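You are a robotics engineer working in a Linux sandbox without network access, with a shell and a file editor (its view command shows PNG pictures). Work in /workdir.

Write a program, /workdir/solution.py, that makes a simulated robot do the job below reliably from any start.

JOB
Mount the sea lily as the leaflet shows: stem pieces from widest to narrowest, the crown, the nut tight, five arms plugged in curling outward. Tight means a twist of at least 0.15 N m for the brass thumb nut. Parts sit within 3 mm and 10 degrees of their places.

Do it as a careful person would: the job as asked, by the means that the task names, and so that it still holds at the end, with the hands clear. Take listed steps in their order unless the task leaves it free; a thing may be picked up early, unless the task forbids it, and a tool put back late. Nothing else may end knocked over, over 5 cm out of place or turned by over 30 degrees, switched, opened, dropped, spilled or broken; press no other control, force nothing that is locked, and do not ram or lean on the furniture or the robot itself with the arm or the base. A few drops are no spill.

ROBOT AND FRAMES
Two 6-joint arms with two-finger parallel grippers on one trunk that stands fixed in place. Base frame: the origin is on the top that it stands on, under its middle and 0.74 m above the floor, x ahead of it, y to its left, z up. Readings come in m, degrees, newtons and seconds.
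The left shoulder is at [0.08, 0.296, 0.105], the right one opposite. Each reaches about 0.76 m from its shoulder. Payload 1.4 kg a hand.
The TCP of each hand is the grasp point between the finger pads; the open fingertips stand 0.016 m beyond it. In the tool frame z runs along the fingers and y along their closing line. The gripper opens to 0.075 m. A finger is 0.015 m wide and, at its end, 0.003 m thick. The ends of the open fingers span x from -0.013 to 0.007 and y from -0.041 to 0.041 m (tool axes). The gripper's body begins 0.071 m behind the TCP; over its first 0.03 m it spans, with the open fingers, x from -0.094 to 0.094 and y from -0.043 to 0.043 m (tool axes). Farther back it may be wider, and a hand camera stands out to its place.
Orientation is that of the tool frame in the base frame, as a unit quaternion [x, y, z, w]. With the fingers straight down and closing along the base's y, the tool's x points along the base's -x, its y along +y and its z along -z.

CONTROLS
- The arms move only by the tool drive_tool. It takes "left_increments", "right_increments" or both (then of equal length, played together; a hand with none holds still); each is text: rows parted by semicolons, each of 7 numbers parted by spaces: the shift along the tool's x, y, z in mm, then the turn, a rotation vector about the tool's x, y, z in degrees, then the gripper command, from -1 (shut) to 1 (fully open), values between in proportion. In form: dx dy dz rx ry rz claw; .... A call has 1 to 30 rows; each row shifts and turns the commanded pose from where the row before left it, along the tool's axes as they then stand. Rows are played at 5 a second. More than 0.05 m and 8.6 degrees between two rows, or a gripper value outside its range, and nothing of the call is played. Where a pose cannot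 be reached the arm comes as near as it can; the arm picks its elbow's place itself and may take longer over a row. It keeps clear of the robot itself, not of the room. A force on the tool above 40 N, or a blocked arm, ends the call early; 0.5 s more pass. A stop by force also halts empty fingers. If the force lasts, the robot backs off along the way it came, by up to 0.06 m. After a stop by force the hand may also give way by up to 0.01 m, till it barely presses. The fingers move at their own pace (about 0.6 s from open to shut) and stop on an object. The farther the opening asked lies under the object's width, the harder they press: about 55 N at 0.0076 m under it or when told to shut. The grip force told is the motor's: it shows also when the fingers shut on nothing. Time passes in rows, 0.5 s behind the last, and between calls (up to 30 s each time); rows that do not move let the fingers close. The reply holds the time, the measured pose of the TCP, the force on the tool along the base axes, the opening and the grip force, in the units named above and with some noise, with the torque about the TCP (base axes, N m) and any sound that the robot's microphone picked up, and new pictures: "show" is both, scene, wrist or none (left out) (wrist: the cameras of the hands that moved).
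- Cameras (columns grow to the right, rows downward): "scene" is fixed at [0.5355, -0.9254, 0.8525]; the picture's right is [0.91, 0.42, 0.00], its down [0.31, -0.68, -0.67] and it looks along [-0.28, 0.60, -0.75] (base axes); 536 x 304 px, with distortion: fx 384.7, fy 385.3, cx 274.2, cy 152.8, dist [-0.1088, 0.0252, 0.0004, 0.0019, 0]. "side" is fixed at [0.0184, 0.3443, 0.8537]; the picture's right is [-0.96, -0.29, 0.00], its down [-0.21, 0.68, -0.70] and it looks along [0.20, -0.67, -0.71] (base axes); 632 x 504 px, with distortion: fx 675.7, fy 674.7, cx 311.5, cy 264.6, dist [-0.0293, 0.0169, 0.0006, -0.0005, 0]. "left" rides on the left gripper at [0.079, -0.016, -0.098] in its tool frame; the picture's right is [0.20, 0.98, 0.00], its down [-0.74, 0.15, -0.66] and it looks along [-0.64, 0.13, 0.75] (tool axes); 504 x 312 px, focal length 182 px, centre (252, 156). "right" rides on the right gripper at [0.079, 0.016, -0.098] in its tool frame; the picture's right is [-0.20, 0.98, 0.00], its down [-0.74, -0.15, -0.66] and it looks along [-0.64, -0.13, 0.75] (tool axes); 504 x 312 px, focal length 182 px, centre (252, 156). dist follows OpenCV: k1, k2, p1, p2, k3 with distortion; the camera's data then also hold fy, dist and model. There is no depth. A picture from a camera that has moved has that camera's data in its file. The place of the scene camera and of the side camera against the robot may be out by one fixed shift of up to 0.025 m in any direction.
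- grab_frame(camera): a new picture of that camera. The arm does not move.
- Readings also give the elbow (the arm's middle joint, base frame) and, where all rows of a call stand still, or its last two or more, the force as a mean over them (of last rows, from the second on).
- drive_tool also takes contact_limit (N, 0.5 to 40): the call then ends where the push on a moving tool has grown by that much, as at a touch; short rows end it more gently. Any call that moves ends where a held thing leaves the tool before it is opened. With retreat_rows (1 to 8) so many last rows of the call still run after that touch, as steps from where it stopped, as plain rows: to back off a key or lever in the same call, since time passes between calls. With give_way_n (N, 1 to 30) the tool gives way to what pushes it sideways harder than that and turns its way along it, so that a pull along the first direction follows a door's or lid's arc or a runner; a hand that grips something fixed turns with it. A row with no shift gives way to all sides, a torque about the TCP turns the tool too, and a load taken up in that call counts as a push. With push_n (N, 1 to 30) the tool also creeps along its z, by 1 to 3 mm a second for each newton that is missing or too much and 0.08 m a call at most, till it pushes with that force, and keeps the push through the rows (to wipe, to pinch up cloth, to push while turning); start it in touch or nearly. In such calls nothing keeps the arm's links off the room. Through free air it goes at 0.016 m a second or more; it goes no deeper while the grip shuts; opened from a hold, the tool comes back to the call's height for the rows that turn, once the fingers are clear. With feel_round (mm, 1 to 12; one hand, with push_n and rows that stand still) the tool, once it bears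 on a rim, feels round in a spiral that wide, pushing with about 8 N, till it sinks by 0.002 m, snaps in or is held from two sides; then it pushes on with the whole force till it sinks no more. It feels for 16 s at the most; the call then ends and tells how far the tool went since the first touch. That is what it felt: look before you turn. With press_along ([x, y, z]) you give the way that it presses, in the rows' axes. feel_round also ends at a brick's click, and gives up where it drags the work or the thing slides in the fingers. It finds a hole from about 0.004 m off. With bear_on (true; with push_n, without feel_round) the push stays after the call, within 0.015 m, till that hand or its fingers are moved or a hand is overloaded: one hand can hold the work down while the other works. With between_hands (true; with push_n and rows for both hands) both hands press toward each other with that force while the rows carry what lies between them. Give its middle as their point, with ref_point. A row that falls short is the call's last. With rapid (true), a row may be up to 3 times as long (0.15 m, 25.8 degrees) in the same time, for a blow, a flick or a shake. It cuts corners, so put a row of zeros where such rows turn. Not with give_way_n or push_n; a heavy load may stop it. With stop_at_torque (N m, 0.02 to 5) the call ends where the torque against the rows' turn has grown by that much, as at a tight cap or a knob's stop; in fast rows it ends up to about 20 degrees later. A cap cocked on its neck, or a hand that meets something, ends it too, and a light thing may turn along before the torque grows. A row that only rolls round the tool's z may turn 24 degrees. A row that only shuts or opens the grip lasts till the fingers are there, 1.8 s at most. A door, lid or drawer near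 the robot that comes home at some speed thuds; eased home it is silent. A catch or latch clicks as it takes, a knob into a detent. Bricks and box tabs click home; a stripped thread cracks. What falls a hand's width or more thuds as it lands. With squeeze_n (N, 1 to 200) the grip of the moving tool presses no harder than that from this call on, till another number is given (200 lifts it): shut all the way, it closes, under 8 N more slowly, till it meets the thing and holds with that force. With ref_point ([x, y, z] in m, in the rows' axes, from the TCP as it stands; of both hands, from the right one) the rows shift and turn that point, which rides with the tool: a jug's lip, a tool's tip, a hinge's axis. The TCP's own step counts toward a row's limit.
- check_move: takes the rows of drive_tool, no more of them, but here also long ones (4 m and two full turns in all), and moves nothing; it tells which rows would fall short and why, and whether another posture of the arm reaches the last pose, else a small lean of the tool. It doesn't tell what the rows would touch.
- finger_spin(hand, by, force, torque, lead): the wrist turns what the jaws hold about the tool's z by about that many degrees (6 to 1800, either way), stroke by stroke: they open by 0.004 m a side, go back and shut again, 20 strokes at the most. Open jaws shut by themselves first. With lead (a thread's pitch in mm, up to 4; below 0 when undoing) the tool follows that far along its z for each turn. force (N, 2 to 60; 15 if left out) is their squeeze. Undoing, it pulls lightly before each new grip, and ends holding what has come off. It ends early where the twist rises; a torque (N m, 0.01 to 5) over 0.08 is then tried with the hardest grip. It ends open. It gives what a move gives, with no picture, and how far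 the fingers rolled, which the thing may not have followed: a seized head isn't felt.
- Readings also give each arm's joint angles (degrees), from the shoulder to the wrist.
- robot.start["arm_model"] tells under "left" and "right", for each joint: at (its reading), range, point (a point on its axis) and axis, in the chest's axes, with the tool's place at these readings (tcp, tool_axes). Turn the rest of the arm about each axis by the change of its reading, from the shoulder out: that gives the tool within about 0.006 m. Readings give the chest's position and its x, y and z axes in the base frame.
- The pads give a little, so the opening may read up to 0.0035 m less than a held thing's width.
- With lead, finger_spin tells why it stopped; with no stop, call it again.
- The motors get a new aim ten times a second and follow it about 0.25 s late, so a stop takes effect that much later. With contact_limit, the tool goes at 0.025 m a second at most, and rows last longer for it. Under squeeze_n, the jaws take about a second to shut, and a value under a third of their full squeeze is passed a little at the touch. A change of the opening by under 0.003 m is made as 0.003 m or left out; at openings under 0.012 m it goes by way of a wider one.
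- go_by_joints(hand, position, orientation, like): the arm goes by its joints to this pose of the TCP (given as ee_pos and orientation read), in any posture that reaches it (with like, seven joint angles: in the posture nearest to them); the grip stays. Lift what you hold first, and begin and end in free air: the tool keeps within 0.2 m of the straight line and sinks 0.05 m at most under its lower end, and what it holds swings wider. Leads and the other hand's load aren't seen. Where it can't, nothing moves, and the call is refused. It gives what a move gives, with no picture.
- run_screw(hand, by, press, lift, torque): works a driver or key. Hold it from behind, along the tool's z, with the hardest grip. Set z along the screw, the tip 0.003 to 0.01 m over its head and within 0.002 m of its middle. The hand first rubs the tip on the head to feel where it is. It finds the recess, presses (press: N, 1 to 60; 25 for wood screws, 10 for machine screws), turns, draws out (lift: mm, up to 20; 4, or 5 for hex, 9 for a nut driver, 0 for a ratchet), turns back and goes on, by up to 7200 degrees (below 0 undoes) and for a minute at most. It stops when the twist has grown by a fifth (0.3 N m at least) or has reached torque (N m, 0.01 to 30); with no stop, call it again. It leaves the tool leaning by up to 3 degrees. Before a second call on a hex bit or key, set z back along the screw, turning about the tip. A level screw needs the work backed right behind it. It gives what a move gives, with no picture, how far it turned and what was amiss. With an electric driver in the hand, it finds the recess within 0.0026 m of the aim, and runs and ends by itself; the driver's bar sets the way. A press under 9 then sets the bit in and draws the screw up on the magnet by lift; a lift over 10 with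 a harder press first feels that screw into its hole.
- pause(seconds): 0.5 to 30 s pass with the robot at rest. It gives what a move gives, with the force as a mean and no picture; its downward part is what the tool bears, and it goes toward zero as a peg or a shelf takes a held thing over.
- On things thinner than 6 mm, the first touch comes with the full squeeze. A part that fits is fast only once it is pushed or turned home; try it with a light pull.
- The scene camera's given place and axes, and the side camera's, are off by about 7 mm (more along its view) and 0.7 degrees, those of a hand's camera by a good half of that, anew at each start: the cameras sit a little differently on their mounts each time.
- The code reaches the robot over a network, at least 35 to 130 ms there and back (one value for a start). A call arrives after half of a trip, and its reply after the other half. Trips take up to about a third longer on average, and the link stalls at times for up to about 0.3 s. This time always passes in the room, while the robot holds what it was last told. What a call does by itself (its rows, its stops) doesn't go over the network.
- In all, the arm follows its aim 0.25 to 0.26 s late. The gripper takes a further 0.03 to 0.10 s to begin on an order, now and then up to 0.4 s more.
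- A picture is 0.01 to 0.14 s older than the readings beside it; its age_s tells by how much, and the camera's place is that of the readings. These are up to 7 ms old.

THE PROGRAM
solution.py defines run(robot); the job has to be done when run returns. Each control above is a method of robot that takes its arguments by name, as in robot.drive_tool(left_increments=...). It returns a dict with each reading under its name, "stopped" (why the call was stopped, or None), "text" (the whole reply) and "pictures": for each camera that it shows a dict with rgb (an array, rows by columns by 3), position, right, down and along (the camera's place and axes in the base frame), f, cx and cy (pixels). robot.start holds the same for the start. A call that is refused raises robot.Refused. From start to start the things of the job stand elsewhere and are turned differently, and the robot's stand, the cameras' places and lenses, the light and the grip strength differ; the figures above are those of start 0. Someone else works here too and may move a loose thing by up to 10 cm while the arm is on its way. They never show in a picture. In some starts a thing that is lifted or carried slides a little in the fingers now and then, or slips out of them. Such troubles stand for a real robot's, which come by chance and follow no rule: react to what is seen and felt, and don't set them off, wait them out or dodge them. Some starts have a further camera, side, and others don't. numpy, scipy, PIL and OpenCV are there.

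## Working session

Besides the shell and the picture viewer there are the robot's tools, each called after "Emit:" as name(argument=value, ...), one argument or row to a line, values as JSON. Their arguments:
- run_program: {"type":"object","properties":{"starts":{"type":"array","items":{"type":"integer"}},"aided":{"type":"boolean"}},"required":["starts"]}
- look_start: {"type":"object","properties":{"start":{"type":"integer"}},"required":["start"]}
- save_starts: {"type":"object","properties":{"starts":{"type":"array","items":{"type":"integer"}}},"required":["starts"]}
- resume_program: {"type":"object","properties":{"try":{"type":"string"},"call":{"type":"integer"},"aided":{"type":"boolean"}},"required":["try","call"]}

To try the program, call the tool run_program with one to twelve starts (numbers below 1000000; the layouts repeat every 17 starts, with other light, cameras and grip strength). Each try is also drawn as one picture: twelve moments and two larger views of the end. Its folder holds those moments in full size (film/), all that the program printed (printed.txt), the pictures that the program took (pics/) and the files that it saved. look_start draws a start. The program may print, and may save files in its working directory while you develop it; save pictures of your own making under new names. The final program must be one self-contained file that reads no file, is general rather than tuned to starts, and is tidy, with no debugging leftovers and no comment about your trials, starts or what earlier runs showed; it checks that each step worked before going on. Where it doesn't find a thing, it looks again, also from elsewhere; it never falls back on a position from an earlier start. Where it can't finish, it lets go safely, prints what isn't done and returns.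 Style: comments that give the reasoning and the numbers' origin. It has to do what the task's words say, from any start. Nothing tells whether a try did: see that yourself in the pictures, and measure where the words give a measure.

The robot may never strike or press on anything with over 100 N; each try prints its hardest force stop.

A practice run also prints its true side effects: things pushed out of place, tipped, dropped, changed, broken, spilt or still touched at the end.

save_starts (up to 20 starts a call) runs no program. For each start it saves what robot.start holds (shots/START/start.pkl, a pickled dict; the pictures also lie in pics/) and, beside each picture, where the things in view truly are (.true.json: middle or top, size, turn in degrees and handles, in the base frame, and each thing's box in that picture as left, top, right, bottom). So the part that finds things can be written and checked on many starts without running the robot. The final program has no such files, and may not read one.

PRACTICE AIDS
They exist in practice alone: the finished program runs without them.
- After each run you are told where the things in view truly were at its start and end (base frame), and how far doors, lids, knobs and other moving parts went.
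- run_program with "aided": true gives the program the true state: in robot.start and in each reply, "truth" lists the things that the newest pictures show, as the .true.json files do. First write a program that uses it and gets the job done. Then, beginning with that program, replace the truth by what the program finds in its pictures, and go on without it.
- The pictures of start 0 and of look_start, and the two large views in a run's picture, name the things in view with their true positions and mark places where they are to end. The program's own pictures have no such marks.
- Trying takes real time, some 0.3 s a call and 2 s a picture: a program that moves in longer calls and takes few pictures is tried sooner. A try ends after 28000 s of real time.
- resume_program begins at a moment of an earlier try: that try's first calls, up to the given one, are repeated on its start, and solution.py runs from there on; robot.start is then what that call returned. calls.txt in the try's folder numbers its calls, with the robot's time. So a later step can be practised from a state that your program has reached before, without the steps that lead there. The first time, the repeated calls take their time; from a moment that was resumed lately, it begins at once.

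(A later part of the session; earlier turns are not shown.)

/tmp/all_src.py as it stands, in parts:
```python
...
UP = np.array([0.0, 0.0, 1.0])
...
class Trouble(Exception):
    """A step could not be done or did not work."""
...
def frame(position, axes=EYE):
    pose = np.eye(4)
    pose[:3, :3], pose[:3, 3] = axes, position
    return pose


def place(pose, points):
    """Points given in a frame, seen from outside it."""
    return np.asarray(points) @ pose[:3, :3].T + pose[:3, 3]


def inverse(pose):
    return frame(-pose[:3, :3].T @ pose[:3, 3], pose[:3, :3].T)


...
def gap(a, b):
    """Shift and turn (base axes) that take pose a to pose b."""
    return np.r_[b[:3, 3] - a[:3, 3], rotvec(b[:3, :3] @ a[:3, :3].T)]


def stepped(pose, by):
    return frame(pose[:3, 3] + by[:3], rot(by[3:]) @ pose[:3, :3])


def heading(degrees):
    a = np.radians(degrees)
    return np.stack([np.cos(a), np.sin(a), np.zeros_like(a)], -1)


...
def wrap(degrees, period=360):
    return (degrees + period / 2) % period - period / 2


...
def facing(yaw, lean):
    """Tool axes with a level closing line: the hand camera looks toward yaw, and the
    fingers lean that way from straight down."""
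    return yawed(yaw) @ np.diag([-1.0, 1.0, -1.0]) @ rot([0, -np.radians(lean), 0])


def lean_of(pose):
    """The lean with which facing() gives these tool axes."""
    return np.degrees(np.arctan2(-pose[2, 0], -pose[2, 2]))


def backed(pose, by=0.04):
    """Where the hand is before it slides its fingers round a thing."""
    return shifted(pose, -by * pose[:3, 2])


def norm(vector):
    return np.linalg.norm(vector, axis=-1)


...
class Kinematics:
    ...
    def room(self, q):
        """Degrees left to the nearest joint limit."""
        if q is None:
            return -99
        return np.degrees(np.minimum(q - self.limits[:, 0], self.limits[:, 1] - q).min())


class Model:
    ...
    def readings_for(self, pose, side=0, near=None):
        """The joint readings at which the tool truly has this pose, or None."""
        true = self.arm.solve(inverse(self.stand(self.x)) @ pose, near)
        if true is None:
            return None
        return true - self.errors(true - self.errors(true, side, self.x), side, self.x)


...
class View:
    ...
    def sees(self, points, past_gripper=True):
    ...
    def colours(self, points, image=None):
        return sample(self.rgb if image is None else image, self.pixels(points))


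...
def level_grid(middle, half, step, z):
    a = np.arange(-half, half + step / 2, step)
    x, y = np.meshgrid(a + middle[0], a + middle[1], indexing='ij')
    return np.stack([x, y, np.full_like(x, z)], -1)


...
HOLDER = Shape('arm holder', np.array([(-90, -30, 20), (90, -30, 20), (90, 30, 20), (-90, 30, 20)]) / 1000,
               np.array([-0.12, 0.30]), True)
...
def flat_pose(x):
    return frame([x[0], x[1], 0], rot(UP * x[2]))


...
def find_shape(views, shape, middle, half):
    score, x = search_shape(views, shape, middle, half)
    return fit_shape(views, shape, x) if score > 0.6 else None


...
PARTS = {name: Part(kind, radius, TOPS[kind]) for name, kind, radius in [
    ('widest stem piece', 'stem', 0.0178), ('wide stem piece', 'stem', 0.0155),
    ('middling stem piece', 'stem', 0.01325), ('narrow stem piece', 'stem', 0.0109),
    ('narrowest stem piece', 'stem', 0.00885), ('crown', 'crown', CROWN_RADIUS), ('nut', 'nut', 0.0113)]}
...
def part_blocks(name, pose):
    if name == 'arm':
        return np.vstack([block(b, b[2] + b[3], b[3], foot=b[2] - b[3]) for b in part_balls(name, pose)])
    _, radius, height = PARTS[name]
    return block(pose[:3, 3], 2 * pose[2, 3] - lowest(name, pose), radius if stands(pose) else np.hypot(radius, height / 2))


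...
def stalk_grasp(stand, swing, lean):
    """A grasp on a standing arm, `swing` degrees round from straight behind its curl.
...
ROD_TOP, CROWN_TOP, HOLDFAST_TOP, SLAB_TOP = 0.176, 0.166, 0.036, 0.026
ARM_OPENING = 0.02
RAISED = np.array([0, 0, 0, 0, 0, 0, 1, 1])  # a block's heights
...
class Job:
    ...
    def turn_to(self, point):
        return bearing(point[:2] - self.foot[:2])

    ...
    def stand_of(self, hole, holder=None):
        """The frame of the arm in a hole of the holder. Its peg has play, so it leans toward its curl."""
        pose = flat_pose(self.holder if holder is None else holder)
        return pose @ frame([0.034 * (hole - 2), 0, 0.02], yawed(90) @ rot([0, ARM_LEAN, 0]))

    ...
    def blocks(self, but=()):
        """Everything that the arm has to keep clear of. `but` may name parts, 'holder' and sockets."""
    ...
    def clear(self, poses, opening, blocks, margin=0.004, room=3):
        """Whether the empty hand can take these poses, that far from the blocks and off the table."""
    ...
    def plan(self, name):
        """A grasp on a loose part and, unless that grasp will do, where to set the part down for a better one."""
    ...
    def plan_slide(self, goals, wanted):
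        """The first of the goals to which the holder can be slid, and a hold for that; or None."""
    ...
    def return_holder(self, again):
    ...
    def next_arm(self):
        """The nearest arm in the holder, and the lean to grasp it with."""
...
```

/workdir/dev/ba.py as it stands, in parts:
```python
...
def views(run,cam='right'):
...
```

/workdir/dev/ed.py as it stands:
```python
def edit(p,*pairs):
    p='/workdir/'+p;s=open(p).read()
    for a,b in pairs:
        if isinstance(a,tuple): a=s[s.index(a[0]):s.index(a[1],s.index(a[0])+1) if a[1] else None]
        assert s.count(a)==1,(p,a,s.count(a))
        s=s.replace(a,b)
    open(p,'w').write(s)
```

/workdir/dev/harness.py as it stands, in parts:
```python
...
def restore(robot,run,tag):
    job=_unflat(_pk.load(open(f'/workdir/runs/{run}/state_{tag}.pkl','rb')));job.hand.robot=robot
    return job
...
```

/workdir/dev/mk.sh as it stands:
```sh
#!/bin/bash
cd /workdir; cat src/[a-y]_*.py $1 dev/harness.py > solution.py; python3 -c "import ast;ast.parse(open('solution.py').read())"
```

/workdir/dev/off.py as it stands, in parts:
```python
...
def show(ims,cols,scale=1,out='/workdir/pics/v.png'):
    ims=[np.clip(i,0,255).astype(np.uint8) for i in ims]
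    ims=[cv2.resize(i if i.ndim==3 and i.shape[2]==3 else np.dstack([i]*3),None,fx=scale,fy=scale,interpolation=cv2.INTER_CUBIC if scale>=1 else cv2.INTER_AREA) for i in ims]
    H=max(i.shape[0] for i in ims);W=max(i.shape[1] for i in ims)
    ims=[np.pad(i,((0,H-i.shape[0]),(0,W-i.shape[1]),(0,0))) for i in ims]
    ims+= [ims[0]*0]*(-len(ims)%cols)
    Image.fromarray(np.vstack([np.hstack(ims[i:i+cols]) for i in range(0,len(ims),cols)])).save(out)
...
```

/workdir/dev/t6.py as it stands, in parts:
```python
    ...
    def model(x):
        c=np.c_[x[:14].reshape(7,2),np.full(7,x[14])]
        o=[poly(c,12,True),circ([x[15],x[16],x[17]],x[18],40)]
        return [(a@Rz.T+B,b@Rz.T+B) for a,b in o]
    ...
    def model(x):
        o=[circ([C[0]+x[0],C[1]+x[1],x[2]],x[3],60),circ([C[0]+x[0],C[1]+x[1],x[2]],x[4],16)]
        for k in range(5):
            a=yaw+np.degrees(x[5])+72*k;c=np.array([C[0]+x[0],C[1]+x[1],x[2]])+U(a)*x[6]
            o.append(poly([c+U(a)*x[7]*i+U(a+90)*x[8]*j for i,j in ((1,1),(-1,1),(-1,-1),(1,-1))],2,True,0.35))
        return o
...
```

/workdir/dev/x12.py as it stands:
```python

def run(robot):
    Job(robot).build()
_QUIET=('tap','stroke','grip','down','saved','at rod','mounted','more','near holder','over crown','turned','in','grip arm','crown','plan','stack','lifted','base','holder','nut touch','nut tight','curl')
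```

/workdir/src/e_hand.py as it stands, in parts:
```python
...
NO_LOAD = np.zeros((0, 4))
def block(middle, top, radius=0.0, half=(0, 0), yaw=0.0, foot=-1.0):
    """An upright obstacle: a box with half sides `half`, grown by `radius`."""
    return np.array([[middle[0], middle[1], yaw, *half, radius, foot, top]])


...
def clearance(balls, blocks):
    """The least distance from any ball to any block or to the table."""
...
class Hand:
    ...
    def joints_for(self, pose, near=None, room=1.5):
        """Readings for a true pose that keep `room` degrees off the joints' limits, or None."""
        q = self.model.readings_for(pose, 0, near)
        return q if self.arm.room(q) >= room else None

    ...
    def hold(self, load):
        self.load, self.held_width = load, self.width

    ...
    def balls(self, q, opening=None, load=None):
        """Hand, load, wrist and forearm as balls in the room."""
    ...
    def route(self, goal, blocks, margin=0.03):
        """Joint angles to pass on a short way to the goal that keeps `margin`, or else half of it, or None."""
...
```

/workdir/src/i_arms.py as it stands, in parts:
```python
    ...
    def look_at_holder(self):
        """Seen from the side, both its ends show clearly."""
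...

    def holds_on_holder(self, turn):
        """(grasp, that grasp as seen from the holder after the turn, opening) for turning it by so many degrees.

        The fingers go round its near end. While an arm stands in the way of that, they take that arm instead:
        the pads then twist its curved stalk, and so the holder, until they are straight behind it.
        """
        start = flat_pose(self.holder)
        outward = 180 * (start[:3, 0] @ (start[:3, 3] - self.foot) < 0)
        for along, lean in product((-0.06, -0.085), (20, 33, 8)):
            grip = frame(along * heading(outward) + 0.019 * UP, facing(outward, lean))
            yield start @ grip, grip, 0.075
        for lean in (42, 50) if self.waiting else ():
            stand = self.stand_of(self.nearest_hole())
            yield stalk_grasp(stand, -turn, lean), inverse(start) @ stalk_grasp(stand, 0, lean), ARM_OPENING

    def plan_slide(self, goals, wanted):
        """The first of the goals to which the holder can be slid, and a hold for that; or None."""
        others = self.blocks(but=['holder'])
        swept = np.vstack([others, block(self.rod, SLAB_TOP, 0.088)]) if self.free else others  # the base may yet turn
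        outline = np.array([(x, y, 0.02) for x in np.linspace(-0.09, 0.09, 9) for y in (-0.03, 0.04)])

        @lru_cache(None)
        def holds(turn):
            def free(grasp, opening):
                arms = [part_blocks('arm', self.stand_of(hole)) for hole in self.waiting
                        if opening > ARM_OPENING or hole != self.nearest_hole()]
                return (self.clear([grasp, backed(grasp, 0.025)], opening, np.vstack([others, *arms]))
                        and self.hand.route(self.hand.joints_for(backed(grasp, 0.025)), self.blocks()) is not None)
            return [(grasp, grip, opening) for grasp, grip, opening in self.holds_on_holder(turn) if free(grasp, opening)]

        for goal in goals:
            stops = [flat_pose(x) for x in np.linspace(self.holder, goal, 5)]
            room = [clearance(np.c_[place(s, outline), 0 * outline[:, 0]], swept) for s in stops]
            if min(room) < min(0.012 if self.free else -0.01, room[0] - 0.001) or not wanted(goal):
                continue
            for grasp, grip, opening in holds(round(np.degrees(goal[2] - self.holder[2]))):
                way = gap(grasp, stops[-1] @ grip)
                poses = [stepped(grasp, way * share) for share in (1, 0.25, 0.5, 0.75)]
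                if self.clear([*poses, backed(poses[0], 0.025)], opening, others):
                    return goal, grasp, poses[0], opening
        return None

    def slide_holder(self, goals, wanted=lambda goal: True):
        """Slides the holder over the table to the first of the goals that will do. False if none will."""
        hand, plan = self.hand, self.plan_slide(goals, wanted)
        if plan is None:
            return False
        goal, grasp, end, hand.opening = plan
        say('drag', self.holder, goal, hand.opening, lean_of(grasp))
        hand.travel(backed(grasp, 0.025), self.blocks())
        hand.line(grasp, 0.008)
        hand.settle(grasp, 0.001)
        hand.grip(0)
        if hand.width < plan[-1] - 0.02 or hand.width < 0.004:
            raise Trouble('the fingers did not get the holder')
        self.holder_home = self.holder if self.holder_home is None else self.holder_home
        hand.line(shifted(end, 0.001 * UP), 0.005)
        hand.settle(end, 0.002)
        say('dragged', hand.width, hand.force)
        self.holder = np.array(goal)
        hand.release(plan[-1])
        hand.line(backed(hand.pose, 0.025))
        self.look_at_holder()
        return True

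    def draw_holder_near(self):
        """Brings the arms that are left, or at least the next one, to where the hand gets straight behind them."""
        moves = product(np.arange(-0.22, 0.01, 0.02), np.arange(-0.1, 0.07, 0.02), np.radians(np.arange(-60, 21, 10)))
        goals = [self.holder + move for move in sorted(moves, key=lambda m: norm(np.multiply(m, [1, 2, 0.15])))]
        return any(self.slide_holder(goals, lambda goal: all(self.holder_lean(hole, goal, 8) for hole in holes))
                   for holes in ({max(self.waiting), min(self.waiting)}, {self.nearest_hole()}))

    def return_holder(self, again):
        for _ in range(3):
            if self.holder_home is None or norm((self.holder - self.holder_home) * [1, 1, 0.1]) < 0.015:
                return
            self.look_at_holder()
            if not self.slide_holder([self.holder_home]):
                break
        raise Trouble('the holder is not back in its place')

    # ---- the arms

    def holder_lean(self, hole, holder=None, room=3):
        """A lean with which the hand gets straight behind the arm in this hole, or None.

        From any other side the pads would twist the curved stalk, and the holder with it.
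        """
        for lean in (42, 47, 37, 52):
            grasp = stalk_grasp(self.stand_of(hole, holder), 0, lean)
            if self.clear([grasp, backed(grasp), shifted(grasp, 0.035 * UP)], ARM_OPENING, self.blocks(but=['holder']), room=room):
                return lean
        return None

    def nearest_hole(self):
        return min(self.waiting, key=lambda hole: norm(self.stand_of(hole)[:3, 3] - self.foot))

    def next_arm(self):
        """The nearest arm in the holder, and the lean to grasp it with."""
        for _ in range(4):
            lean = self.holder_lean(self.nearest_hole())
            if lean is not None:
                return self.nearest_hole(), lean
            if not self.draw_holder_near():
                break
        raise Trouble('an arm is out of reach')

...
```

```bash
cd /workdir && cat > /tmp/b.py <<'E'
exec(open('/workdir/dev/off.py').read())
def fake(self,goals,wanted=lambda g:True):
    t=time.time();plan=self.plan_slide(goals,wanted)
    print('  [%.1fs]'%(time.time()-t),None if plan is None else (plan[0]-self.holder,plan[3],round(lean_of(plan[1]))),end='')
    if plan is None: return False
    if self.holder_home is None: self.holder_home=self.holder
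    self.holder=np.array(plan[0]);return True
Job.slide_holder=fake;Job.look_at_holder=lambda s:None
rng=np.random.default_rng(int(sys.argv[1]) if len(sys.argv)>1 else 0)
for run in ['022_start%d'%k for k in range(6)]+['024_start%d'%k for k in range(6,14)]+['030_start%d'%k for k in (14,15,16)]:
    job=restore(None,run,'survey');hand=job.hand;job.loose={};job.mounted=list(PARTS);job.plugged=[];job.holder_home=None
    job.holder=find_shape(job.views,HOLDER,job.foot+0.48*heading(-18),0.24)
    job.holder[2] = np.radians(job.turn_to(job.holder) + wrap(np.degrees(job.holder[2]) - job.turn_to(job.holder), 180))
    job.crown=job.base.copy()
    if len(sys.argv)>1:
        outline = np.array([(x, y, 0.02) for x in np.linspace(-0.09, 0.09, 9) for y in (-0.03, 0.03)])
        h0,b0=job.holder,job.base
        while 1:
            d=0.09*heading(rng.uniform(0,360));job.holder,job.base=(h0+d,b0) if rng.random()<0.5 else (h0,b0+d)
            if clearance(np.c_[place(flat_pose(job.holder),outline),0*outline[:,0]],job.blocks(but=['holder']))>0.005: break
        job.crown=job.base.copy();print(job.holder-h0,job.base-b0,end='')
    job.waiting=list(range(5));print(run,end='')
    try:
        while job.waiting:
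            hole,lean=job.next_arm();job.waiting.remove(hole);print('',lean,end='')
        job.plugged=list(range(5));job.return_holder(False)
    except Trouble as e: print(' ***',e,end='')
    print()
E
python3 /tmp/b.py > /tmp/o0 & python3 /tmp/b.py 1 > /tmp/o1; wait; cat /tmp/o0 /tmp/o1 | sed 's/array//g'
```

```text
022_start0  [1.0s] (([-0.02,  0.02, -0.35]), 0.02, 42) 42 42 42 42 47  [1.6s] (([ 0.02, -0.02,  0.35]), 0.075, 20)
022_start1 42 42 42  [0.5s] (([-0.  ,  0.  , -0.17]), 0.075, 20) 42 47  [0.8s] None *** the holder is not back in its place
022_start2 42 42 42 42 47
022_start3 42 42  [1.1s] (([-0.02,  0.  , -0.35]), 0.075, 33) 42 42 52  [2.0s] None *** the holder is not back in its place
022_start4 42 42 42 42 42
022_start5  [7.9s] (([-0.08,  0.02, -0.87]), 0.02, 42) 42 42 42 42 52  [0.0s] None *** the holder is not back in its place
024_start6 42 42 42 42 42
024_start7 37  [0.6s] (([-0.02,  0.  , -0.35]), 0.02, 42) 42 42 42 47  [0.8s] (([0.02, 0.  , 0.35]), 0.075, 20)
024_start8 42 42 42  [0.7s] (([-0.02,  0.  , -0.17]), 0.075, 20) 42 47  [0.7s] (([0.02, 0.  , 0.17]), 0.075, 20)
024_start9 42 42  [1.0s] (([-0.02,  0.  , -0.35]), 0.075, 33) 42 42 52  [0.4s] (([0.02, 0.  , 0.35]), 0.075, 20)
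024_start10 42 42 42 42 42
024_start11 42 42 42 42 42
024_start12 42 42 42 42  [0.9s] (([-0.02,  0.  ,  0.  ]), 0.075, 20) 52  [0.5s] None *** the holder is not back in its place
024_start13 37  [0.8s] (([-0.  ,  0.02, -0.35]), 0.02, 42) 42 42 42 47  [1.1s] (([ 0.  , -0.02,  0.35]), 0.075, 8)
030_start14  [2.4s] (([-0.  ,  0.02, -0.87]), 0.02, 42) 42 42 42 47 52  [0.0s] None *** the holder is not back in its place
030_start15 42 42 42 42 47
030_start16 42 42 42 42 42
[0. 0. 0.] [-0.09 -0.01  0.  ]022_start0  [0.9s] (([-0.02,  0.02, -0.35]), 0.02, 42) 42 42 42 42 47  [0.3s] (([ 0.02, -0.02,  0.35]), 0.075, 20)
[0. 0. 0.] [0.06 0.07 0.  ]022_start1 42 42 42  [0.7s] (([-0.  ,  0.  , -0.17]), 0.075, 20) 42 47  [0.6s] (([0.  , 0.  , 0.17]), 0.075, 20)
[ 0.04 -0.08  0.  ] [0. 0. 0.]022_start2 42 42  [1.1s] (([-0.02,  0.  , -0.35]), 0.075, 33) 42 42 52  [1.6s] (([0.02, 0.  , 0.35]), 0.075, 20)
[-0.09 -0.03  0.  ] [0. 0. 0.]022_start3 42 42  [0.7s] (([-0.  ,  0.02, -0.17]), 0.075, 33) 42 42 47  [0.9s] (([ 0.  , -0.02,  0.17]), 0.075, 20)
[0. 0. 0.] [ 0.   -0.09  0.  ]022_start4 42 42 42 42 42
[0. 0. 0.] [-0.04  0.08  0.  ]022_start5  [8.5s] (([-0.08,  0.02, -0.87]), 0.02, 42) 42 42 42 42 52  [0.0s] None *** the holder is not back in its place
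[ 0.   -0.09  0.  ] [0. 0. 0.]024_start6 42 42 42 42 47
[0. 0. 0.] [-0.09  0.01  0.  ]024_start7 37  [0.6s] (([-0.02,  0.  , -0.35]), 0.075, 33) 42 42 42 47  [0.4s] (([0.02, 0.  , 0.35]), 0.075, 20)
[0. 0. 0.] [ 0.09 -0.02  0.  ]024_start8 42 42 42  [1.6s] (([-0.  ,  0.  , -0.35]), 0.02, 42) 42 42  [0.0s] None *** the holder is not back in its place
[-0.09 -0.02  0.  ] [0. 0. 0.]024_start9 42 42  [0.8s] (([-0.02,  0.02, -0.17]), 0.02, 42) 42 42 42  [0.4s] (([ 0.02, -0.02,  0.17]), 0.075, 20)
[0. 0. 0.] [0.05 0.08 0.  ]024_start10 42 42 42 42 42
[-0.09 -0.01  0.  ] [0. 0. 0.]024_start11 42 42 42 42 42
[0. 0. 0.] [-0.06 -0.06  0.  ]024_start12 42 42 42 42  [0.7s] (([-0.02,  0.  ,  0.  ]), 0.075, 20) 52  [0.0s] None *** the holder is not back in its place
[0. 0. 0.] [-0.07 -0.06  0.  ]024_start13 37  [0.8s] (([-0.  ,  0.02, -0.35]), 0.075, 33) 42 42 42 47  [0.4s] (([ 0.  , -0.02,  0.35]), 0.075, 20)
[0. 0. 0.] [0.09 0.02 0.  ]030_start14  [4.2s] (([-0.14, -0.04, -0.7 ]), 0.02, 42) 42 42 42 42 42  [0.5s] None *** the holder is not back in its place
[-0.09  0.02  0.  ] [0. 0. 0.]030_start15 42 42 42 42 42
[0. 0. 0.] [-0.06 -0.07  0.  ]030_start16 42 42 42 42 42
```

```bash
cd /workdir && cat > /tmp/e.py <<'E'
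exec(open('dev/ed.py').read())
edit('src/i_arms.py',('product((-0.06, -0.085), (20, 33, 8))','product((-0.06, -0.085, -0.02, 0.03), (20, 33, 8, 42))'),
('''        @lru_cache(None)
        def holds(turn):''','''        def room(x):
            return clearance(np.c_[place(flat_pose(x), outline), np.zeros(len(outline))], swept)

        @lru_cache(None)
        def holds(turn):'''),
(('''        for goal in goals:
            stops''','''                poses = [stepped(grasp'''),'''        # The obstacles are drawn too large, so as little room as it has had will do.
        need = min(0.013, room(self.holder), room(self.holder if self.waiting else self.holder_home)) - 0.001
        for goal in goals:
            if min(map(room, np.linspace(self.holder, goal, 5))) < need or not wanted(goal):
                continue
            for grasp, grip, opening in holds(round(np.degrees(goal[2] - self.holder[2]))):
                way = gap(grasp, flat_pose(goal) @ grip)
'''),
(('    def return_holder','    # ---- the arms'),'''    def return_holder(self, again):
        """Slides it back to well within the 5 cm and 30 degrees that a thing may be out of place."""
        def astray(x):
            return max(norm(x[:2] - self.holder_home[:2]) / 0.025, abs(x[2] - self.holder_home[2]) / np.radians(15))

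        for _ in range(3):
            if self.holder_home is None or astray(self.holder) < 1:
                return
            self.look_at_holder()
            goals = self.holder_home + np.array(list(product((0, -0.015, 0.015), (0, -0.015, 0.015), (0, -0.2, 0.2))))
            if not self.slide_holder(sorted(goals, key=astray)):
                break
        raise Trouble('the holder is not back in its place')

'''))
E
python3 /tmp/e.py; python3 /tmp/b.py > /tmp/o0 & python3 /tmp/b.py 1 > /tmp/o1; wait; cat /tmp/o0 /tmp/o1 | sed 's/array//g' | grep '\*\*\*'; python3 /tmp/b.py 2 > /tmp/o0 & python3 /tmp/b.py 3 > /tmp/o1; wait; cat /tmp/o0 /tmp/o1 | sed 's/array//g' | grep '\*\*\*'
```

```text
022_start5  [8.0s] (([-0.08,  0.02, -0.87]), 0.02, 42) 42 42 42 42 52  [0.2s] None *** the holder is not back in its place
030_start14  [2.4s] (([-0.  ,  0.02, -0.87]), 0.02, 42) 42 42 42 47 52  [0.2s] None *** the holder is not back in its place
[0. 0. 0.] [-0.04  0.08  0.  ]022_start5  [8.4s] (([-0.08,  0.02, -0.87]), 0.02, 42) 42 42 42 42 52  [1.4s] None *** the holder is not back in its place
[0.03 0.08 0.  ] [0. 0. 0.]022_start3 42 42 47  [2.6s] (([-0.02,  0.02, -0.17]), 0.075, 20) 42 52  [0.1s] None *** the holder is not back in its place
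[-0.08 -0.03  0.  ] [0. 0. 0.]022_start5  [4.2s] (([-0.04,  0.  , -0.87]), 0.02, 42) 42 42 42 42 52  [0.1s] None *** the holder is not back in its place
[0.07 0.06 0.  ] [0. 0. 0.]024_start13 42  [1.1s] (([-0.04,  0.  , -0.35]), 0.075, 33) 42 42 42 52  [4.5s] None *** the holder is not back in its place
[0. 0. 0.] [-0.01 -0.09  0.  ]022_start5  [9.0s] (([-0.06,  0.04, -0.87]), 0.02, 42) 42 42 42 47 52  [5.3s] None *** the holder is not back in its place
```

```bash
cd /workdir && cat > /tmp/d.py <<'E'
exec(open('/workdir/dev/off.py').read())
ims=[]
for run,d in (('022_start5',[-0.08,0.02,-0.87]),('030_start14',[0,0.02,-0.87]),('024_start12',[0,0,0]),('022_start3',[0,0,0])):
    self=job=restore(None,run,'survey');hand=job.hand;job.loose={};job.mounted=list(PARTS);job.plugged=[];job.holder_home=None
    job.holder=find_shape(job.views,HOLDER,job.foot+0.48*heading(-18),0.24)
    job.holder[2] = np.radians(job.turn_to(job.holder) + wrap(np.degrees(job.holder[2]) - job.turn_to(job.holder), 180))
    g=level_grid([0.5,-0.3],0.4,0.002,0)
    acc=np.zeros(g.shape);n=np.zeros(g.shape[:2])
    for v in job.views[-1:]:
        s=v.sees(g);acc+=v.colours(g)*s[...,None];n+=s
    im=np.ascontiguousarray((acc/np.maximum(n,1)[...,None]).clip(0,255).astype(np.uint8))
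    def poly(P,c): cv2.polylines(im,[np.round((P[:,1::-1]-g[0,0,1::-1])/0.002).astype(np.int32)],True,c)
    for x in (job.holder,job.holder+d): poly(place(flat_pose(x),HOLDER.corners),(0,255,0))
    b=job.easel[0];poly(place(flat_pose(b[:3]),np.array([(1,1,0),(1,-1,0),(-1,-1,0),(-1,1,0)])*[b[3],b[4],0]),(0,255,255));print(b)
    ims.append(im[::-1,::-1])
show(ims,2,1.3)
E
python3 /tmp/d.py
```

```text
[ 0.63 -0.15  0.8   0.1   0.22  0.   -1.    0.02]
[ 0.55 -0.16  0.8   0.1   0.23  0.   -1.    0.02]
[ 0.58 -0.11  0.8   0.1   0.22  0.   -1.    0.02]
[ 0.52 -0.05  0.86  0.1   0.25  0.   -1.    0.02]
```

View /workdir/pics/v.png

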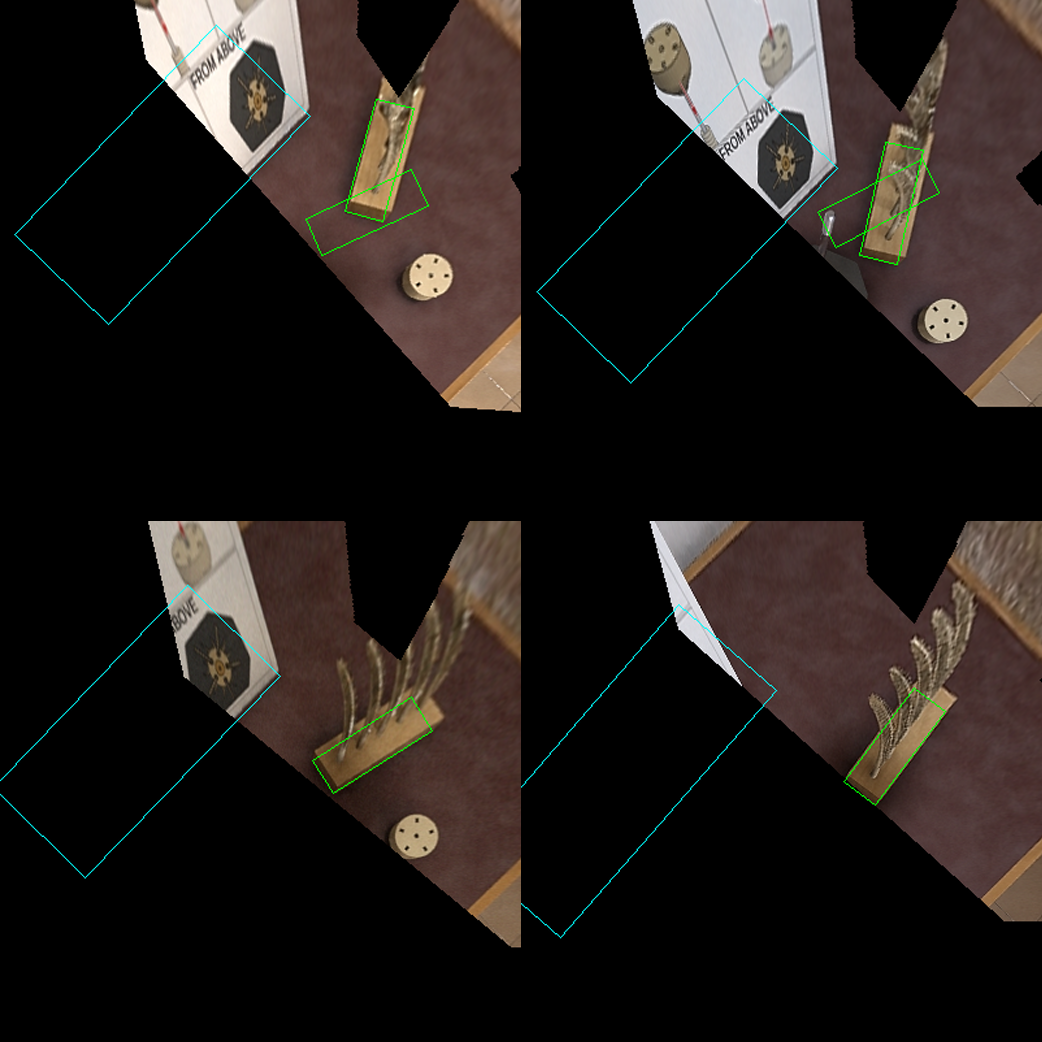

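```bash
cd /workdir && cat > /tmp/e.py <<'E'
exec(open('dev/ed.py').read())
edit('src/i_arms.py',
(('    def holds_on_holder','    def slide_holder'),'''    def end_grips(self):
        """Grasps round the holder from its near end, in its own frame."""
        pose = flat_pose(self.holder)
        outward = 180 * (pose[:3, 0] @ (pose[:3, 3] - self.foot) < 0)
        return [frame(along * heading(outward) + 0.019 * UP, facing(outward, lean))
                for along, lean in product((-0.06, -0.085, -0.02, 0.03), (20, 33, 8, 42))]

    def plan_slide(self, goals, wanted):
        """(goal, grasp, the hand's last pose, opening) for the first goal to which the holder can be slid, or None.

        The fingers go round its near end. While an arm stands in the way of that, they take that arm instead:
        the pads then twist its curved stalk, and so the holder, until they are straight behind it.
        """
        hand, start, others = self.hand, flat_pose(self.holder), self.blocks(but=['holder'])
        swept = np.vstack([others, block(self.rod, SLAB_TOP, 0.088)]) if self.free else others  # the base may yet turn
        outline = np.array([(x, y, 0.02) for x in np.linspace(-0.09, 0.09, 9) for y in (-0.03, 0.04)])

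        def room(x):
            return clearance(np.c_[place(flat_pose(x), outline), np.zeros(len(outline))], swept)

        def gets_to(grasp, opening, holes):
            blocks = np.vstack([others] + [part_blocks('arm', self.stand_of(hole)) for hole in holes])
            return (self.clear([grasp, backed(grasp, 0.025)], opening, blocks)
                    and hand.route(hand.joints_for(backed(grasp, 0.025)), self.blocks()) is not None)

        by_end = [(start @ grip, grip, 0.075) for grip in self.end_grips() if gets_to(start @ grip, 0.075, self.waiting)]

        @lru_cache(None)
        def by_arm(turn):
            hole = self.nearest_hole()
            holds = [(stalk_grasp(self.stand_of(hole), -turn, lean),
                      inverse(start) @ stalk_grasp(self.stand_of(hole), 0, lean), ARM_OPENING) for lean in (42, 50)]
            return [hold for hold in holds if gets_to(hold[0], ARM_OPENING, set(self.waiting) - {hole})]

        # The obstacles are drawn too large, so as little room as the holder has had will do.
        need = min(0.013, room(self.holder), room(self.holder if self.waiting else self.holder_home)) - 0.001
        for goal in goals:
            if min(map(room, np.linspace(self.holder, goal, 5))) < need or not wanted(goal):
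                continue
            for grasp, grip, opening in by_end + (by_arm(round(np.degrees(goal[2] - self.holder[2]))) if self.waiting else []):
                end = flat_pose(goal) @ grip
                way = [stepped(grasp, gap(grasp, end) * share) for share in (0.25, 0.5, 0.75)]
                if self.clear([end, backed(end, 0.025), *way], opening, others):
                    return goal, grasp, end, opening
        return None

'''),
(('    def draw_holder_near','    def return_holder'),'''    def draw_holder_near(self):
        """Brings the arms that are left, or at least the next one, to where the hand gets straight behind them."""
        moves = product(np.arange(-0.22, 0.01, 0.02), np.arange(-0.1, 0.07, 0.02), np.radians(np.arange(-60, 21, 10)))
        goals = [self.holder + move for move in sorted(moves, key=lambda m: norm(np.multiply(m, [1, 2, 0.15])))]
        lily = np.vstack([self.blocks(but=['holder']), block(self.rod, 0.25, 0.06, foot=0.2)])

        def can_return(goal):
            grasps = [flat_pose(goal) @ grip for grip in self.end_grips()[:8]]
            return any(self.clear([grasp, backed(grasp)], 0.075, lily + [0, 0, 0, 0, 0, 0.008, 0, 0], room=8) for grasp in grasps)

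        return any(self.slide_holder(goals, lambda goal: all(self.holder_lean(h, goal, 8) for h in holes) and can_return(goal))
                   for holes in ({max(self.waiting), min(self.waiting)}, {self.nearest_hole()}))

'''))
E
python3 /tmp/e.py; python3 /tmp/b.py > /tmp/o0 & python3 /tmp/b.py 1 > /tmp/o1; wait; cat /tmp/o0 | sed 's/array//g' | grep '\['; cat /tmp/o1 | sed 's/array//g' | grep '\*\*\*'; python3 /tmp/b.py 2 > /tmp/o0 & python3 /tmp/b.py 3 > /tmp/o1; wait; cat /tmp/o0 /tmp/o1 | sed 's/array//g' | grep '\*\*\*'
```

```text
022_start0  [1.0s] (([-0.02,  0.02, -0.35]), 0.02, 42) 42 42 42 42 47  [2.4s] (([ 0.02, -0.02,  0.35]), 0.075, 20)
022_start1 42 42 42  [0.6s] (([-0.  ,  0.  , -0.17]), 0.075, 20) 42 47
022_start3 42 42  [1.1s] (([-0.02,  0.  , -0.35]), 0.075, 33) 42 42 52  [3.4s] (([0.02, 0.  , 0.35]), 0.075, 20)
022_start5  [16.2s] (([-0.18, -0.06, -1.05]), 0.02, 42) 42 42 42 42 42  [2.4s] None *** the holder is not back in its place
024_start7 37  [0.6s] (([-0.02,  0.  , -0.35]), 0.02, 42) 42 42 42 47  [1.5s] (([0.02, 0.  , 0.35]), 0.075, 20)
024_start8 42 42 42  [0.8s] (([-0.02,  0.  , -0.17]), 0.075, 20) 42 47
024_start9 42 42  [1.0s] (([-0.02,  0.  , -0.35]), 0.075, 33) 42 42 52  [0.7s] (([0.02, 0.  , 0.35]), 0.075, 20)
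024_start12 42 42 42 42  [1.6s] (([-0.04,  0.  ,  0.  ]), 0.075, 20) 42  [3.8s] (([ 0.04, -0.02,  0.  ]), 0.075, 33)
024_start13 37  [0.8s] (([-0.  ,  0.02, -0.35]), 0.02, 42) 42 42 42 47  [2.6s] (([ 0.  , -0.02,  0.35]), 0.075, 8)
030_start14  [5.4s] (([-0.08, -0.06, -1.05]), 0.02, 42) 42 42 42 42 42  [2.3s] None *** the holder is not back in its place
[0.03 0.08 0.  ] [0. 0. 0.]022_start3 42 42 47  [6.3s] (([-0.08, -0.06, -0.35]), 0.075, 20) 42 42  [2.7s] None *** the holder is not back in its place
[0.07 0.06 0.  ] [0. 0. 0.]024_start13 42  [1.1s] (([-0.04,  0.  , -0.35]), 0.075, 33) 42 42 42 52  [1.4s] None *** the holder is not back in its place
[0.07 0.05 0.  ] [0. 0. 0.]022_start1 42 42 42  [3.6s] (([-0.06, -0.04, -0.17]), 0.075, 20) 42 52  [2.1s] None *** the holder is not back in its place
[0. 0. 0.] [-0.01 -0.09  0.  ]022_start5  [8.6s] (([-0.06,  0.04, -0.87]), 0.02, 42) 42 42 42 47 52  [1.9s] None *** the holder is not back in its place
```

```bash
cd /workdir && cat > /tmp/d.py <<'E'
exec(open('/workdir/dev/off.py').read())
for run,ds in (('022_start5',([-0.08,0.02,-0.87],[-0.1,-0.02,-0.87],[0,0,0])),('030_start14',([0,0.02,-0.87],[-0.04,-0.02,-0.87],[0,0,0]))):
    self=job=restore(None,run,'survey');hand=job.hand;job.loose={};job.mounted=list(PARTS);job.plugged=[];job.holder_home=None
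    job.holder=find_shape(job.views,HOLDER,job.foot+0.48*heading(-18),0.24)
    job.holder[2] = np.radians(job.turn_to(job.holder) + wrap(np.degrees(job.holder[2]) - job.turn_to(job.holder), 180))
    job.waiting=[];job.crown=job.base;job.plugged=list(range(5))
    others = self.blocks(but=['holder'])
    for d in ds:
      print(run,d)
      for g in job.end_grips()[:12]:
            p=flat_pose(job.holder+d)@g
            q=hand.model.readings_for(p)
            if q is None: print('  ',g[0,3],round(lean_of(g)),'OOR',end=';');continue
            B=hand.balls(q,0.075,NO_LOAD)+[0,0,0.1,0]
            c=[clearance(w[None],others+0.1*RAISED) for w in B];k=np.argmin([clearance(B,b[None]+0.1*RAISED) for b in others])
            print('  ',g[0,3],round(lean_of(g)),'room %.0f c %.0f (b%d k%d)'%(hand.arm.room(q),1000*min(c),np.argmin(c),k),end=';')
      print()
E
python3 /tmp/d.py
```

```text
022_start5 [-0.08, 0.02, -0.87]
   -0.06 20 room 21 c -16 (b110 k47);   -0.06 33 room 38 c -18 (b109 k47);   -0.06 8 OOR;   -0.06 42 room 49 c -16 (b109 k47);   -0.085 20 room 24 c -19 (b110 k47);   -0.085 33 room 38 c -12 (b109 k47);   -0.085 8 room 8 c -18 (b113 k81);   -0.085 42 room 48 c -21 (b110 k59);   -0.02 20 room 12 c -31 (b112 k32);   -0.02 33 room 35 c -18 (b110 k47);   -0.02 8 OOR;   -0.02 42 room 48 c -22 (b110 k46);
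022_start5 [-0.1, -0.02, -0.87]
   -0.06 20 room 26 c -13 (b112 k83);   -0.06 33 room 43 c -9 (b109 k47);   -0.06 8 room 5 c -22 (b113 k82);   -0.06 42 room 55 c -25 (b109 k46);   -0.085 20 room 29 c -4 (b110 k35);   -0.085 33 room 44 c -21 (b109 k47);   -0.085 8 room 13 c -28 (b111 k35);   -0.085 42 room 54 c -26 (b107 k47);   -0.02 20 room 19 c -30 (b113 k83);   -0.02 33 room 41 c -19 (b110 k35);   -0.02 8 OOR;   -0.02 42 room 54 c -17 (b110 k33);
022_start5 [0, 0, 0]
   -0.06 20 OOR;   -0.06 33 room 48 c -24 (b111 k34);   -0.06 8 OOR;   -0.06 42 room 68 c -36 (b110 k35);   -0.085 20 room 22 c -31 (b113 k82);   -0.085 33 room 54 c -26 (b110 k35);   -0.085 8 OOR;   -0.085 42 room 72 c -28 (b109 k35);   -0.02 20 OOR;   -0.02 33 room 19 c -21 (b112 k32);   -0.02 8 OOR;   -0.02 42 room 56 c -35 (b111 k34);
030_start14 [0, 0.02, -0.87]
   -0.06 20 room 19 c -29 (b112 k70);   -0.06 33 room 37 c -12 (b109 k34);   -0.06 8 OOR;   -0.06 42 room 49 c -26 (b109 k45);   -0.085 20 room 23 c -20 (b112 k71);   -0.085 33 room 38 c -19 (b109 k46);   -0.085 8 room 2 c -35 (b110 k35);   -0.085 42 room 49 c -25 (b109 k46);   -0.02 20 OOR;   -0.02 33 room 34 c -28 (b112 k71);   -0.02 8 OOR;   -0.02 42 room 48 c -24 (b109 k34);
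030_start14 [-0.04, -0.02, -0.87]
   -0.06 20 room 30 c -16 (b110 k83);   -0.06 33 room 47 c -28 (b107 k35);   -0.06 8 room 12 c -26 (b111 k83);   -0.06 42 room 54 c -35 (b107 k33);   -0.085 20 room 32 c -8 (b107 k35);   -0.085 33 room 48 c -30 (b107 k34);   -0.085 8 room 17 c -17 (b111 k83);   -0.085 42 room 53 c -19 (b107 k32);   -0.02 20 room 24 c -20 (b111 k83);   -0.02 33 room 45 c -22 (b110 k83);   -0.02 8 OOR;   -0.02 42 room 56 c -20 (b109 k81);
030_start14 [0, 0, 0]
   -0.06 20 room 36 c -13 (b110 k83);   -0.06 33 room 61 c -19 (b109 k83);   -0.06 8 OOR;   -0.06 42 room 75 c -12 (b0 k14);   -0.085 20 room 41 c -6 (b110 k83);   -0.085 33 room 64 c -13 (b107 k83);   -0.085 8 room 17 c -21 (b111 k83);   -0.085 42 room 68 c -11 (b0 k14);   -0.02 20 room 24 c -24 (b111 k83);   -0.02 33 room 55 c -20 (b110 k83);   -0.02 8 OOR;   -0.02 42 room 73 c -20 (b109 k83);
```

```bash
cd /workdir && cat > /tmp/e.py <<'E'
exec(open('dev/ed.py').read())
edit('src/i_arms.py',
(('    def draw_holder_near','    # ---- the arms'),'''    def draw_holder_near(self):
        """Brings the arms that are left, or at least the next one, to where the hand gets straight behind them.

        There the forearm has to pass the lily with all its arms, also to take the empty holder back.
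        """
        moves = product(np.arange(-0.2, 0.01, 0.02), np.arange(-0.12, 0.05, 0.02), np.radians(np.arange(-60, 11, 10)))
        goals = [self.holder + move for move in sorted(moves, key=lambda m: norm(np.multiply(m, [1, 1.5, 0.15])))]
        blocks = np.vstack([self.blocks(but=['holder']), block(self.rod, 0.25, 0.06, foot=0.22)])

        def handy(goal, holes):
            grasps = (flat_pose(goal) @ grip for grip in self.end_grips()[:8])
            return (all(self.holder_lean(self.stand_of(hole, goal), blocks, 8) for hole in holes)
                    and any(self.clear([grasp, backed(grasp)], 0.075, blocks, 0.01, 8) for grasp in grasps))

        return any(self.slide_holder(goals, lambda goal: handy(goal, holes))
                   for holes in ([max(self.waiting), min(self.waiting)], [self.nearest_hole()]))

    def return_holder(self, again):
        """Slides it back as near as the lily lets the forearm, if need be in stages with a new hold for each."""
        def astray(x):
            """1 at the 5 cm or 30 degrees that a thing may be out of place."""
            return max(norm(x[:2] - self.holder_home[:2]) / 0.05, abs(x[2] - self.holder_home[2]) / np.radians(30))

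        if self.holder_home is None:
            return
        self.look_at_holder()
        steps = np.arange(-3, 4) / 3
        near = sorted((self.holder_home + move for move in product(steps * 0.035, steps * 0.035, steps * 0.36)), key=astray)
        for _ in range(4):
            goals = [goal for goal in near if astray(goal) < min(0.75, astray(self.holder) - 0.3)]
            stages = [(goal + self.holder) / 2 for goal in goals if astray(self.holder) > 1.5]
            if astray(self.holder) < 0.5 or not self.slide_holder(goals + stages):
                break
        if astray(self.holder) > 0.9:
            raise Trouble('the holder is not back in its place')

'''),
(('    def holder_lean','        for lean in (42, 47'),'''    def holder_lean(self, stand, blocks, room=3):
        """A lean with which the hand gets straight behind an arm that stands in the holder, or None.

        From any other side the pads would twist the curved stalk, and the holder with it.
        """
'''),
('stalk_grasp(self.stand_of(hole, holder), 0, lean)\n            if self.clear','stalk_grasp(stand, 0, lean)\n            if self.clear'),
("ARM_OPENING, self.blocks(but=['holder']), room=room)","ARM_OPENING, blocks, room=room)"),
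("lean = self.holder_lean(self.nearest_hole())","lean = self.holder_lean(self.stand_of(self.nearest_hole()), self.blocks(but=['holder']))"))
E
python3 /tmp/e.py; sed -i 's/job.waiting.remove(hole);/job.waiting.remove(hole);job.plugged=list(range(1,6-len(job.waiting)))[:4];job.crown[2]=np.radians(job.turn_to(job.rod)+12);job.plugged=[5-k for k in job.plugged];/' /tmp/b.py;  python3 /tmp/b.py > /tmp/o0 & python3 /tmp/b.py 1 > /tmp/o1; wait; cat /tmp/o0 | sed 's/array//g' | grep '\['; cat /tmp/o1 | sed 's/array//g' | grep '\*\*\*'; python3 /tmp/b.py 2 > /tmp/o0 & python3 /tmp/b.py 3 > /tmp/o1; wait; cat /tmp/o0 /tmp/o1 | sed 's/array//g' | grep '\*\*\*'
```

```text
022_start0  [1.1s] (([-0.02,  0.02, -0.35]), 0.02, 42) 42 42 42 42 47  [1.8s] (([ 0.02, -0.02,  0.35]), 0.075, 20)
022_start1 42 42 42  [1.0s] (([-0.  ,  0.  , -0.17]), 0.075, 20) 42 47
022_start3 42 42  [1.7s] (([-0.02,  0.  , -0.35]), 0.02, 42) 42 42 52  [3.5s] (([ 0.02, -0.  ,  0.35]), 0.075, 20)
022_start5  [14.5s] (([-0.18, -0.08, -0.87]), 0.02, 42) 42 42 42 42 47  [10.9s] (([0.08, 0.03, 0.62]), 0.075, 33)  [4.4s] None *** the holder is not back in its place
024_start7 37  [0.8s] (([-0.02,  0.  , -0.35]), 0.02, 42) 42 42 42 47  [1.9s] (([0.02, 0.  , 0.35]), 0.075, 20)
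024_start8 42 42 42  [1.1s] (([-0.02,  0.  , -0.17]), 0.075, 20) 42 47
024_start9 42 42  [2.4s] (([-0.02,  0.  , -0.35]), 0.02, 42) 42 42 52  [4.1s] (([ 0.02, -0.  ,  0.35]), 0.075, 33)
024_start12 42 42 42 42  [1.0s] (([-0.04,  0.  ,  0.  ]), 0.075, 42) 42  [3.6s] (([0.04, 0.  , 0.  ]), 0.075, 42)
024_start13 37  [1.1s] (([-0.  ,  0.02, -0.35]), 0.02, 42) 42 42 42 47  [2.7s] (([ 0.  , -0.02,  0.35]), 0.075, 8)
030_start14  [5.4s] (([-0.08, -0.06, -1.05]), 0.02, 42) 42 42 42 42 42  [4.3s] (([0.08, 0.03, 1.17]), 0.075, 33)  [6.0s] (([0.  , 0.03, 0.  ]), 0.075, 33)
[0.03 0.08 0.  ] [0. 0. 0.]022_start3 42 42 47  [3.5s] (([-0.08, -0.06, -0.35]), 0.02, 42) 42 42  [4.4s] (([0.03, 0.02, 0.29]), 0.075, 33)  [1.3s] None *** the holder is not back in its place
[0. 0. 0.] [-0.04 -0.08  0.  ]030_start15 42 42  [14.2s] (([-0.16, -0.08, -0.17]), 0.02, 42) 42 42 42  [7.2s] None *** the holder is not back in its place
[0.07 0.05 0.  ] [0. 0. 0.]022_start1 42 42 42  [3.4s] (([-0.08, -0.04, -0.35]), 0.02, 42) 42 42  [6.4s] (([0.03, 0.01, 0.05]), 0.075, 20)  [1.7s] None *** the holder is not back in its place
```

```bash
cd /workdir && cat > /tmp/e.py <<'E'
exec(open('dev/ed.py').read())
edit('src/i_arms.py',
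(('        steps = np.arange(-3, 4) / 3','        if astray(self.holder) > 0.9'),'''        shifts = [np.zeros(3), *(out * heading(turn) for out in (0.02, 0.032, 0.041) for turn in range(0, 360, 30))]
        near = sorted((self.holder_home + shift + np.radians(turn) * UP
                       for shift in shifts for turn in (0, -12, 12, -19, 19, -24, 24)), key=astray)
        for _ in range(4):
            goals = [goal for goal in near if astray(goal) < astray(self.holder) - 0.1]
            stages = [(goal + self.holder) / 2 for goal in goals if astray(self.holder) > 1.5]
            if astray(self.holder) < 0.5 or not self.slide_holder(goals + stages) or astray(self.holder) < 0.9:
                break
'''),('if astray(self.holder) > 0.9:','if astray(self.holder) > 0.97:'))
E
python3 /tmp/e.py; python3 /tmp/b.py > /tmp/o0 & python3 /tmp/b.py 1 > /tmp/o1; wait; cat /tmp/o0 | sed 's/array//g' | grep '\['; cat /tmp/o1 | sed 's/array//g' | grep '\*\*\*'; python3 /tmp/b.py 2 > /tmp/o0 & python3 /tmp/b.py 3 > /tmp/o1; wait; cat /tmp/o0 /tmp/o1 | sed 's/array//g' | grep '\*\*\*'; dev/mk.sh dev/x12.py
```

```text
022_start0  [1.2s] (([-0.02,  0.02, -0.35]), 0.02, 42) 42 42 42 42 47  [1.9s] (([ 0.02, -0.02,  0.35]), 0.075, 20)
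022_start1 42 42 42  [1.1s] (([-0.  ,  0.  , -0.17]), 0.075, 20) 42 47
022_start3 42 42  [1.8s] (([-0.02,  0.  , -0.35]), 0.02, 42) 42 42 52  [3.7s] (([ 0.02, -0.  ,  0.35]), 0.075, 20)
022_start5  [14.9s] (([-0.18, -0.08, -0.87]), 0.02, 42) 42 42 42 42 47  [10.4s] (([0.08, 0.03, 0.6 ]), 0.075, 33)  [4.4s] None *** the holder is not back in its place
024_start7 37  [0.8s] (([-0.02,  0.  , -0.35]), 0.02, 42) 42 42 42 47  [1.8s] (([0.02, 0.  , 0.35]), 0.075, 20)
024_start8 42 42 42  [1.1s] (([-0.02,  0.  , -0.17]), 0.075, 20) 42 47
024_start9 42 42  [2.5s] (([-0.02,  0.  , -0.35]), 0.02, 42) 42 42 52  [4.3s] (([ 0.02, -0.  ,  0.35]), 0.075, 33)
024_start12 42 42 42 42  [1.0s] (([-0.04,  0.  ,  0.  ]), 0.075, 42) 42  [3.6s] (([0.04, 0.  , 0.  ]), 0.075, 42)
024_start13 37  [1.1s] (([-0.  ,  0.02, -0.35]), 0.02, 42) 42 42 42 47  [2.9s] (([ 0.  , -0.02,  0.35]), 0.075, 8)
030_start14  [5.7s] (([-0.08, -0.06, -1.05]), 0.02, 42) 42 42 42 42 42  [3.8s] (([0.08, 0.03, 1.26]), 0.075, 33)
[0. 0. 0.] [-0.04 -0.08  0.  ]030_start15 42 42  [14.3s] (([-0.16, -0.08, -0.17]), 0.02, 42) 42 42 42  [7.1s] None *** the holder is not back in its place
[0.07 0.05 0.  ] [0. 0. 0.]022_start1 42 42 42  [3.5s] (([-0.08, -0.04, -0.35]), 0.02, 42) 42 42  [7.4s] (([0.02, 0.01, 0.17]), 0.075, 20)  [2.1s] None *** the holder is not back in its place
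```

```bash
cd /workdir && cat > /tmp/d.py <<'E'
exec(open('/workdir/dev/off.py').read())
for run,ds in (('022_start5',([-0.02,-0.035,0.42],[0,-0.041,0.42],[-0.1,-0.05,-0.27],[-0.06,-0.045,0.07])),):
    self=job=restore(None,run,'survey');hand=job.hand;job.loose={};job.mounted=list(PARTS);job.plugged=[];job.holder_home=None
    job.holder=find_shape(job.views,HOLDER,job.foot+0.48*heading(-18),0.24)
    job.holder[2] = np.radians(job.turn_to(job.holder) + wrap(np.degrees(job.holder[2]) - job.turn_to(job.holder), 180))
    job.waiting=[];job.crown=job.base.copy();job.plugged=list(range(5));job.crown[2]=np.radians(job.turn_to(job.rod)+12)
    others = self.blocks(but=['holder'])
    for d in ds:
      print(run,d)
      for g in job.end_grips()[:8]:
            p=flat_pose(job.holder+d)@g
            q=hand.model.readings_for(p)
            if q is None: print('  ',g[0,3],round(lean_of(g)),'OOR',end=';');continue
            B=hand.balls(q,0.075,NO_LOAD)+[0,0,0.1,0]
            c=[clearance(w[None],others+0.1*RAISED) for w in B];k=np.argmin([clearance(B,b[None]+0.1*RAISED) for b in others])
            print('  ',g[0,3],round(lean_of(g)),'room %.0f c %.0f (b%d k%d)'%(hand.arm.room(q),1000*min(c),np.argmin(c),k),np.degrees(q[0]).round(),end=';')
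      print()
E
python3 /tmp/d.py
```

```text
022_start5 [-0.02, -0.035, 0.42]
   -0.06 20 OOR;   -0.06 33 room 38 c 6 (b113 k71) -27.0;   -0.06 8 OOR;   -0.06 42 room 56 c 15 (b112 k71) -28.0;   -0.085 20 OOR;   -0.085 33 room 43 c 17 (b112 k71) -28.0;   -0.085 8 OOR;   -0.085 42 room 59 c 28 (b112 k71) -30.0;
022_start5 [0, -0.041, 0.42]
   -0.06 20 OOR;   -0.06 33 room 26 c 11 (b113 k71) -26.0;   -0.06 8 OOR;   -0.06 42 room 52 c 14 (b113 k71) -28.0;   -0.085 20 OOR;   -0.085 33 room 37 c 12 (b113 k71) -28.0;   -0.085 8 OOR;   -0.085 42 room 56 c 22 (b112 k71) -29.0;
022_start5 [-0.1, -0.05, -0.27]
   -0.06 20 room 37 c 6 (b110 k83) -24.0;   -0.06 33 room 61 c -2 (b109 k83) -23.0;   -0.06 8 room 9 c -5 (b113 k71) -24.0;   -0.06 42 room 73 c -12 (b0 k14) -23.0;   -0.085 20 room 41 c 8 (b109 k83) -24.0;   -0.085 33 room 64 c -4 (b107 k83) -23.0;   -0.085 8 room 18 c -1 (b112 k71) -24.0;   -0.085 42 room 66 c -15 (b109 k71) -22.0;
022_start5 [-0.06, -0.045, 0.07]
   -0.06 20 room 27 c -3 (b113 k71) -24.0;   -0.06 33 room 55 c 11 (b111 k71) -26.0;   -0.06 8 OOR;   -0.06 42 room 72 c 10 (b111 k71) -26.0;   -0.085 20 room 34 c 5 (b112 k71) -25.0;   -0.085 33 room 59 c 14 (b111 k71) -26.0;   -0.085 8 OOR;   -0.085 42 room 75 c 4 (b0 k14) -27.0;
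```

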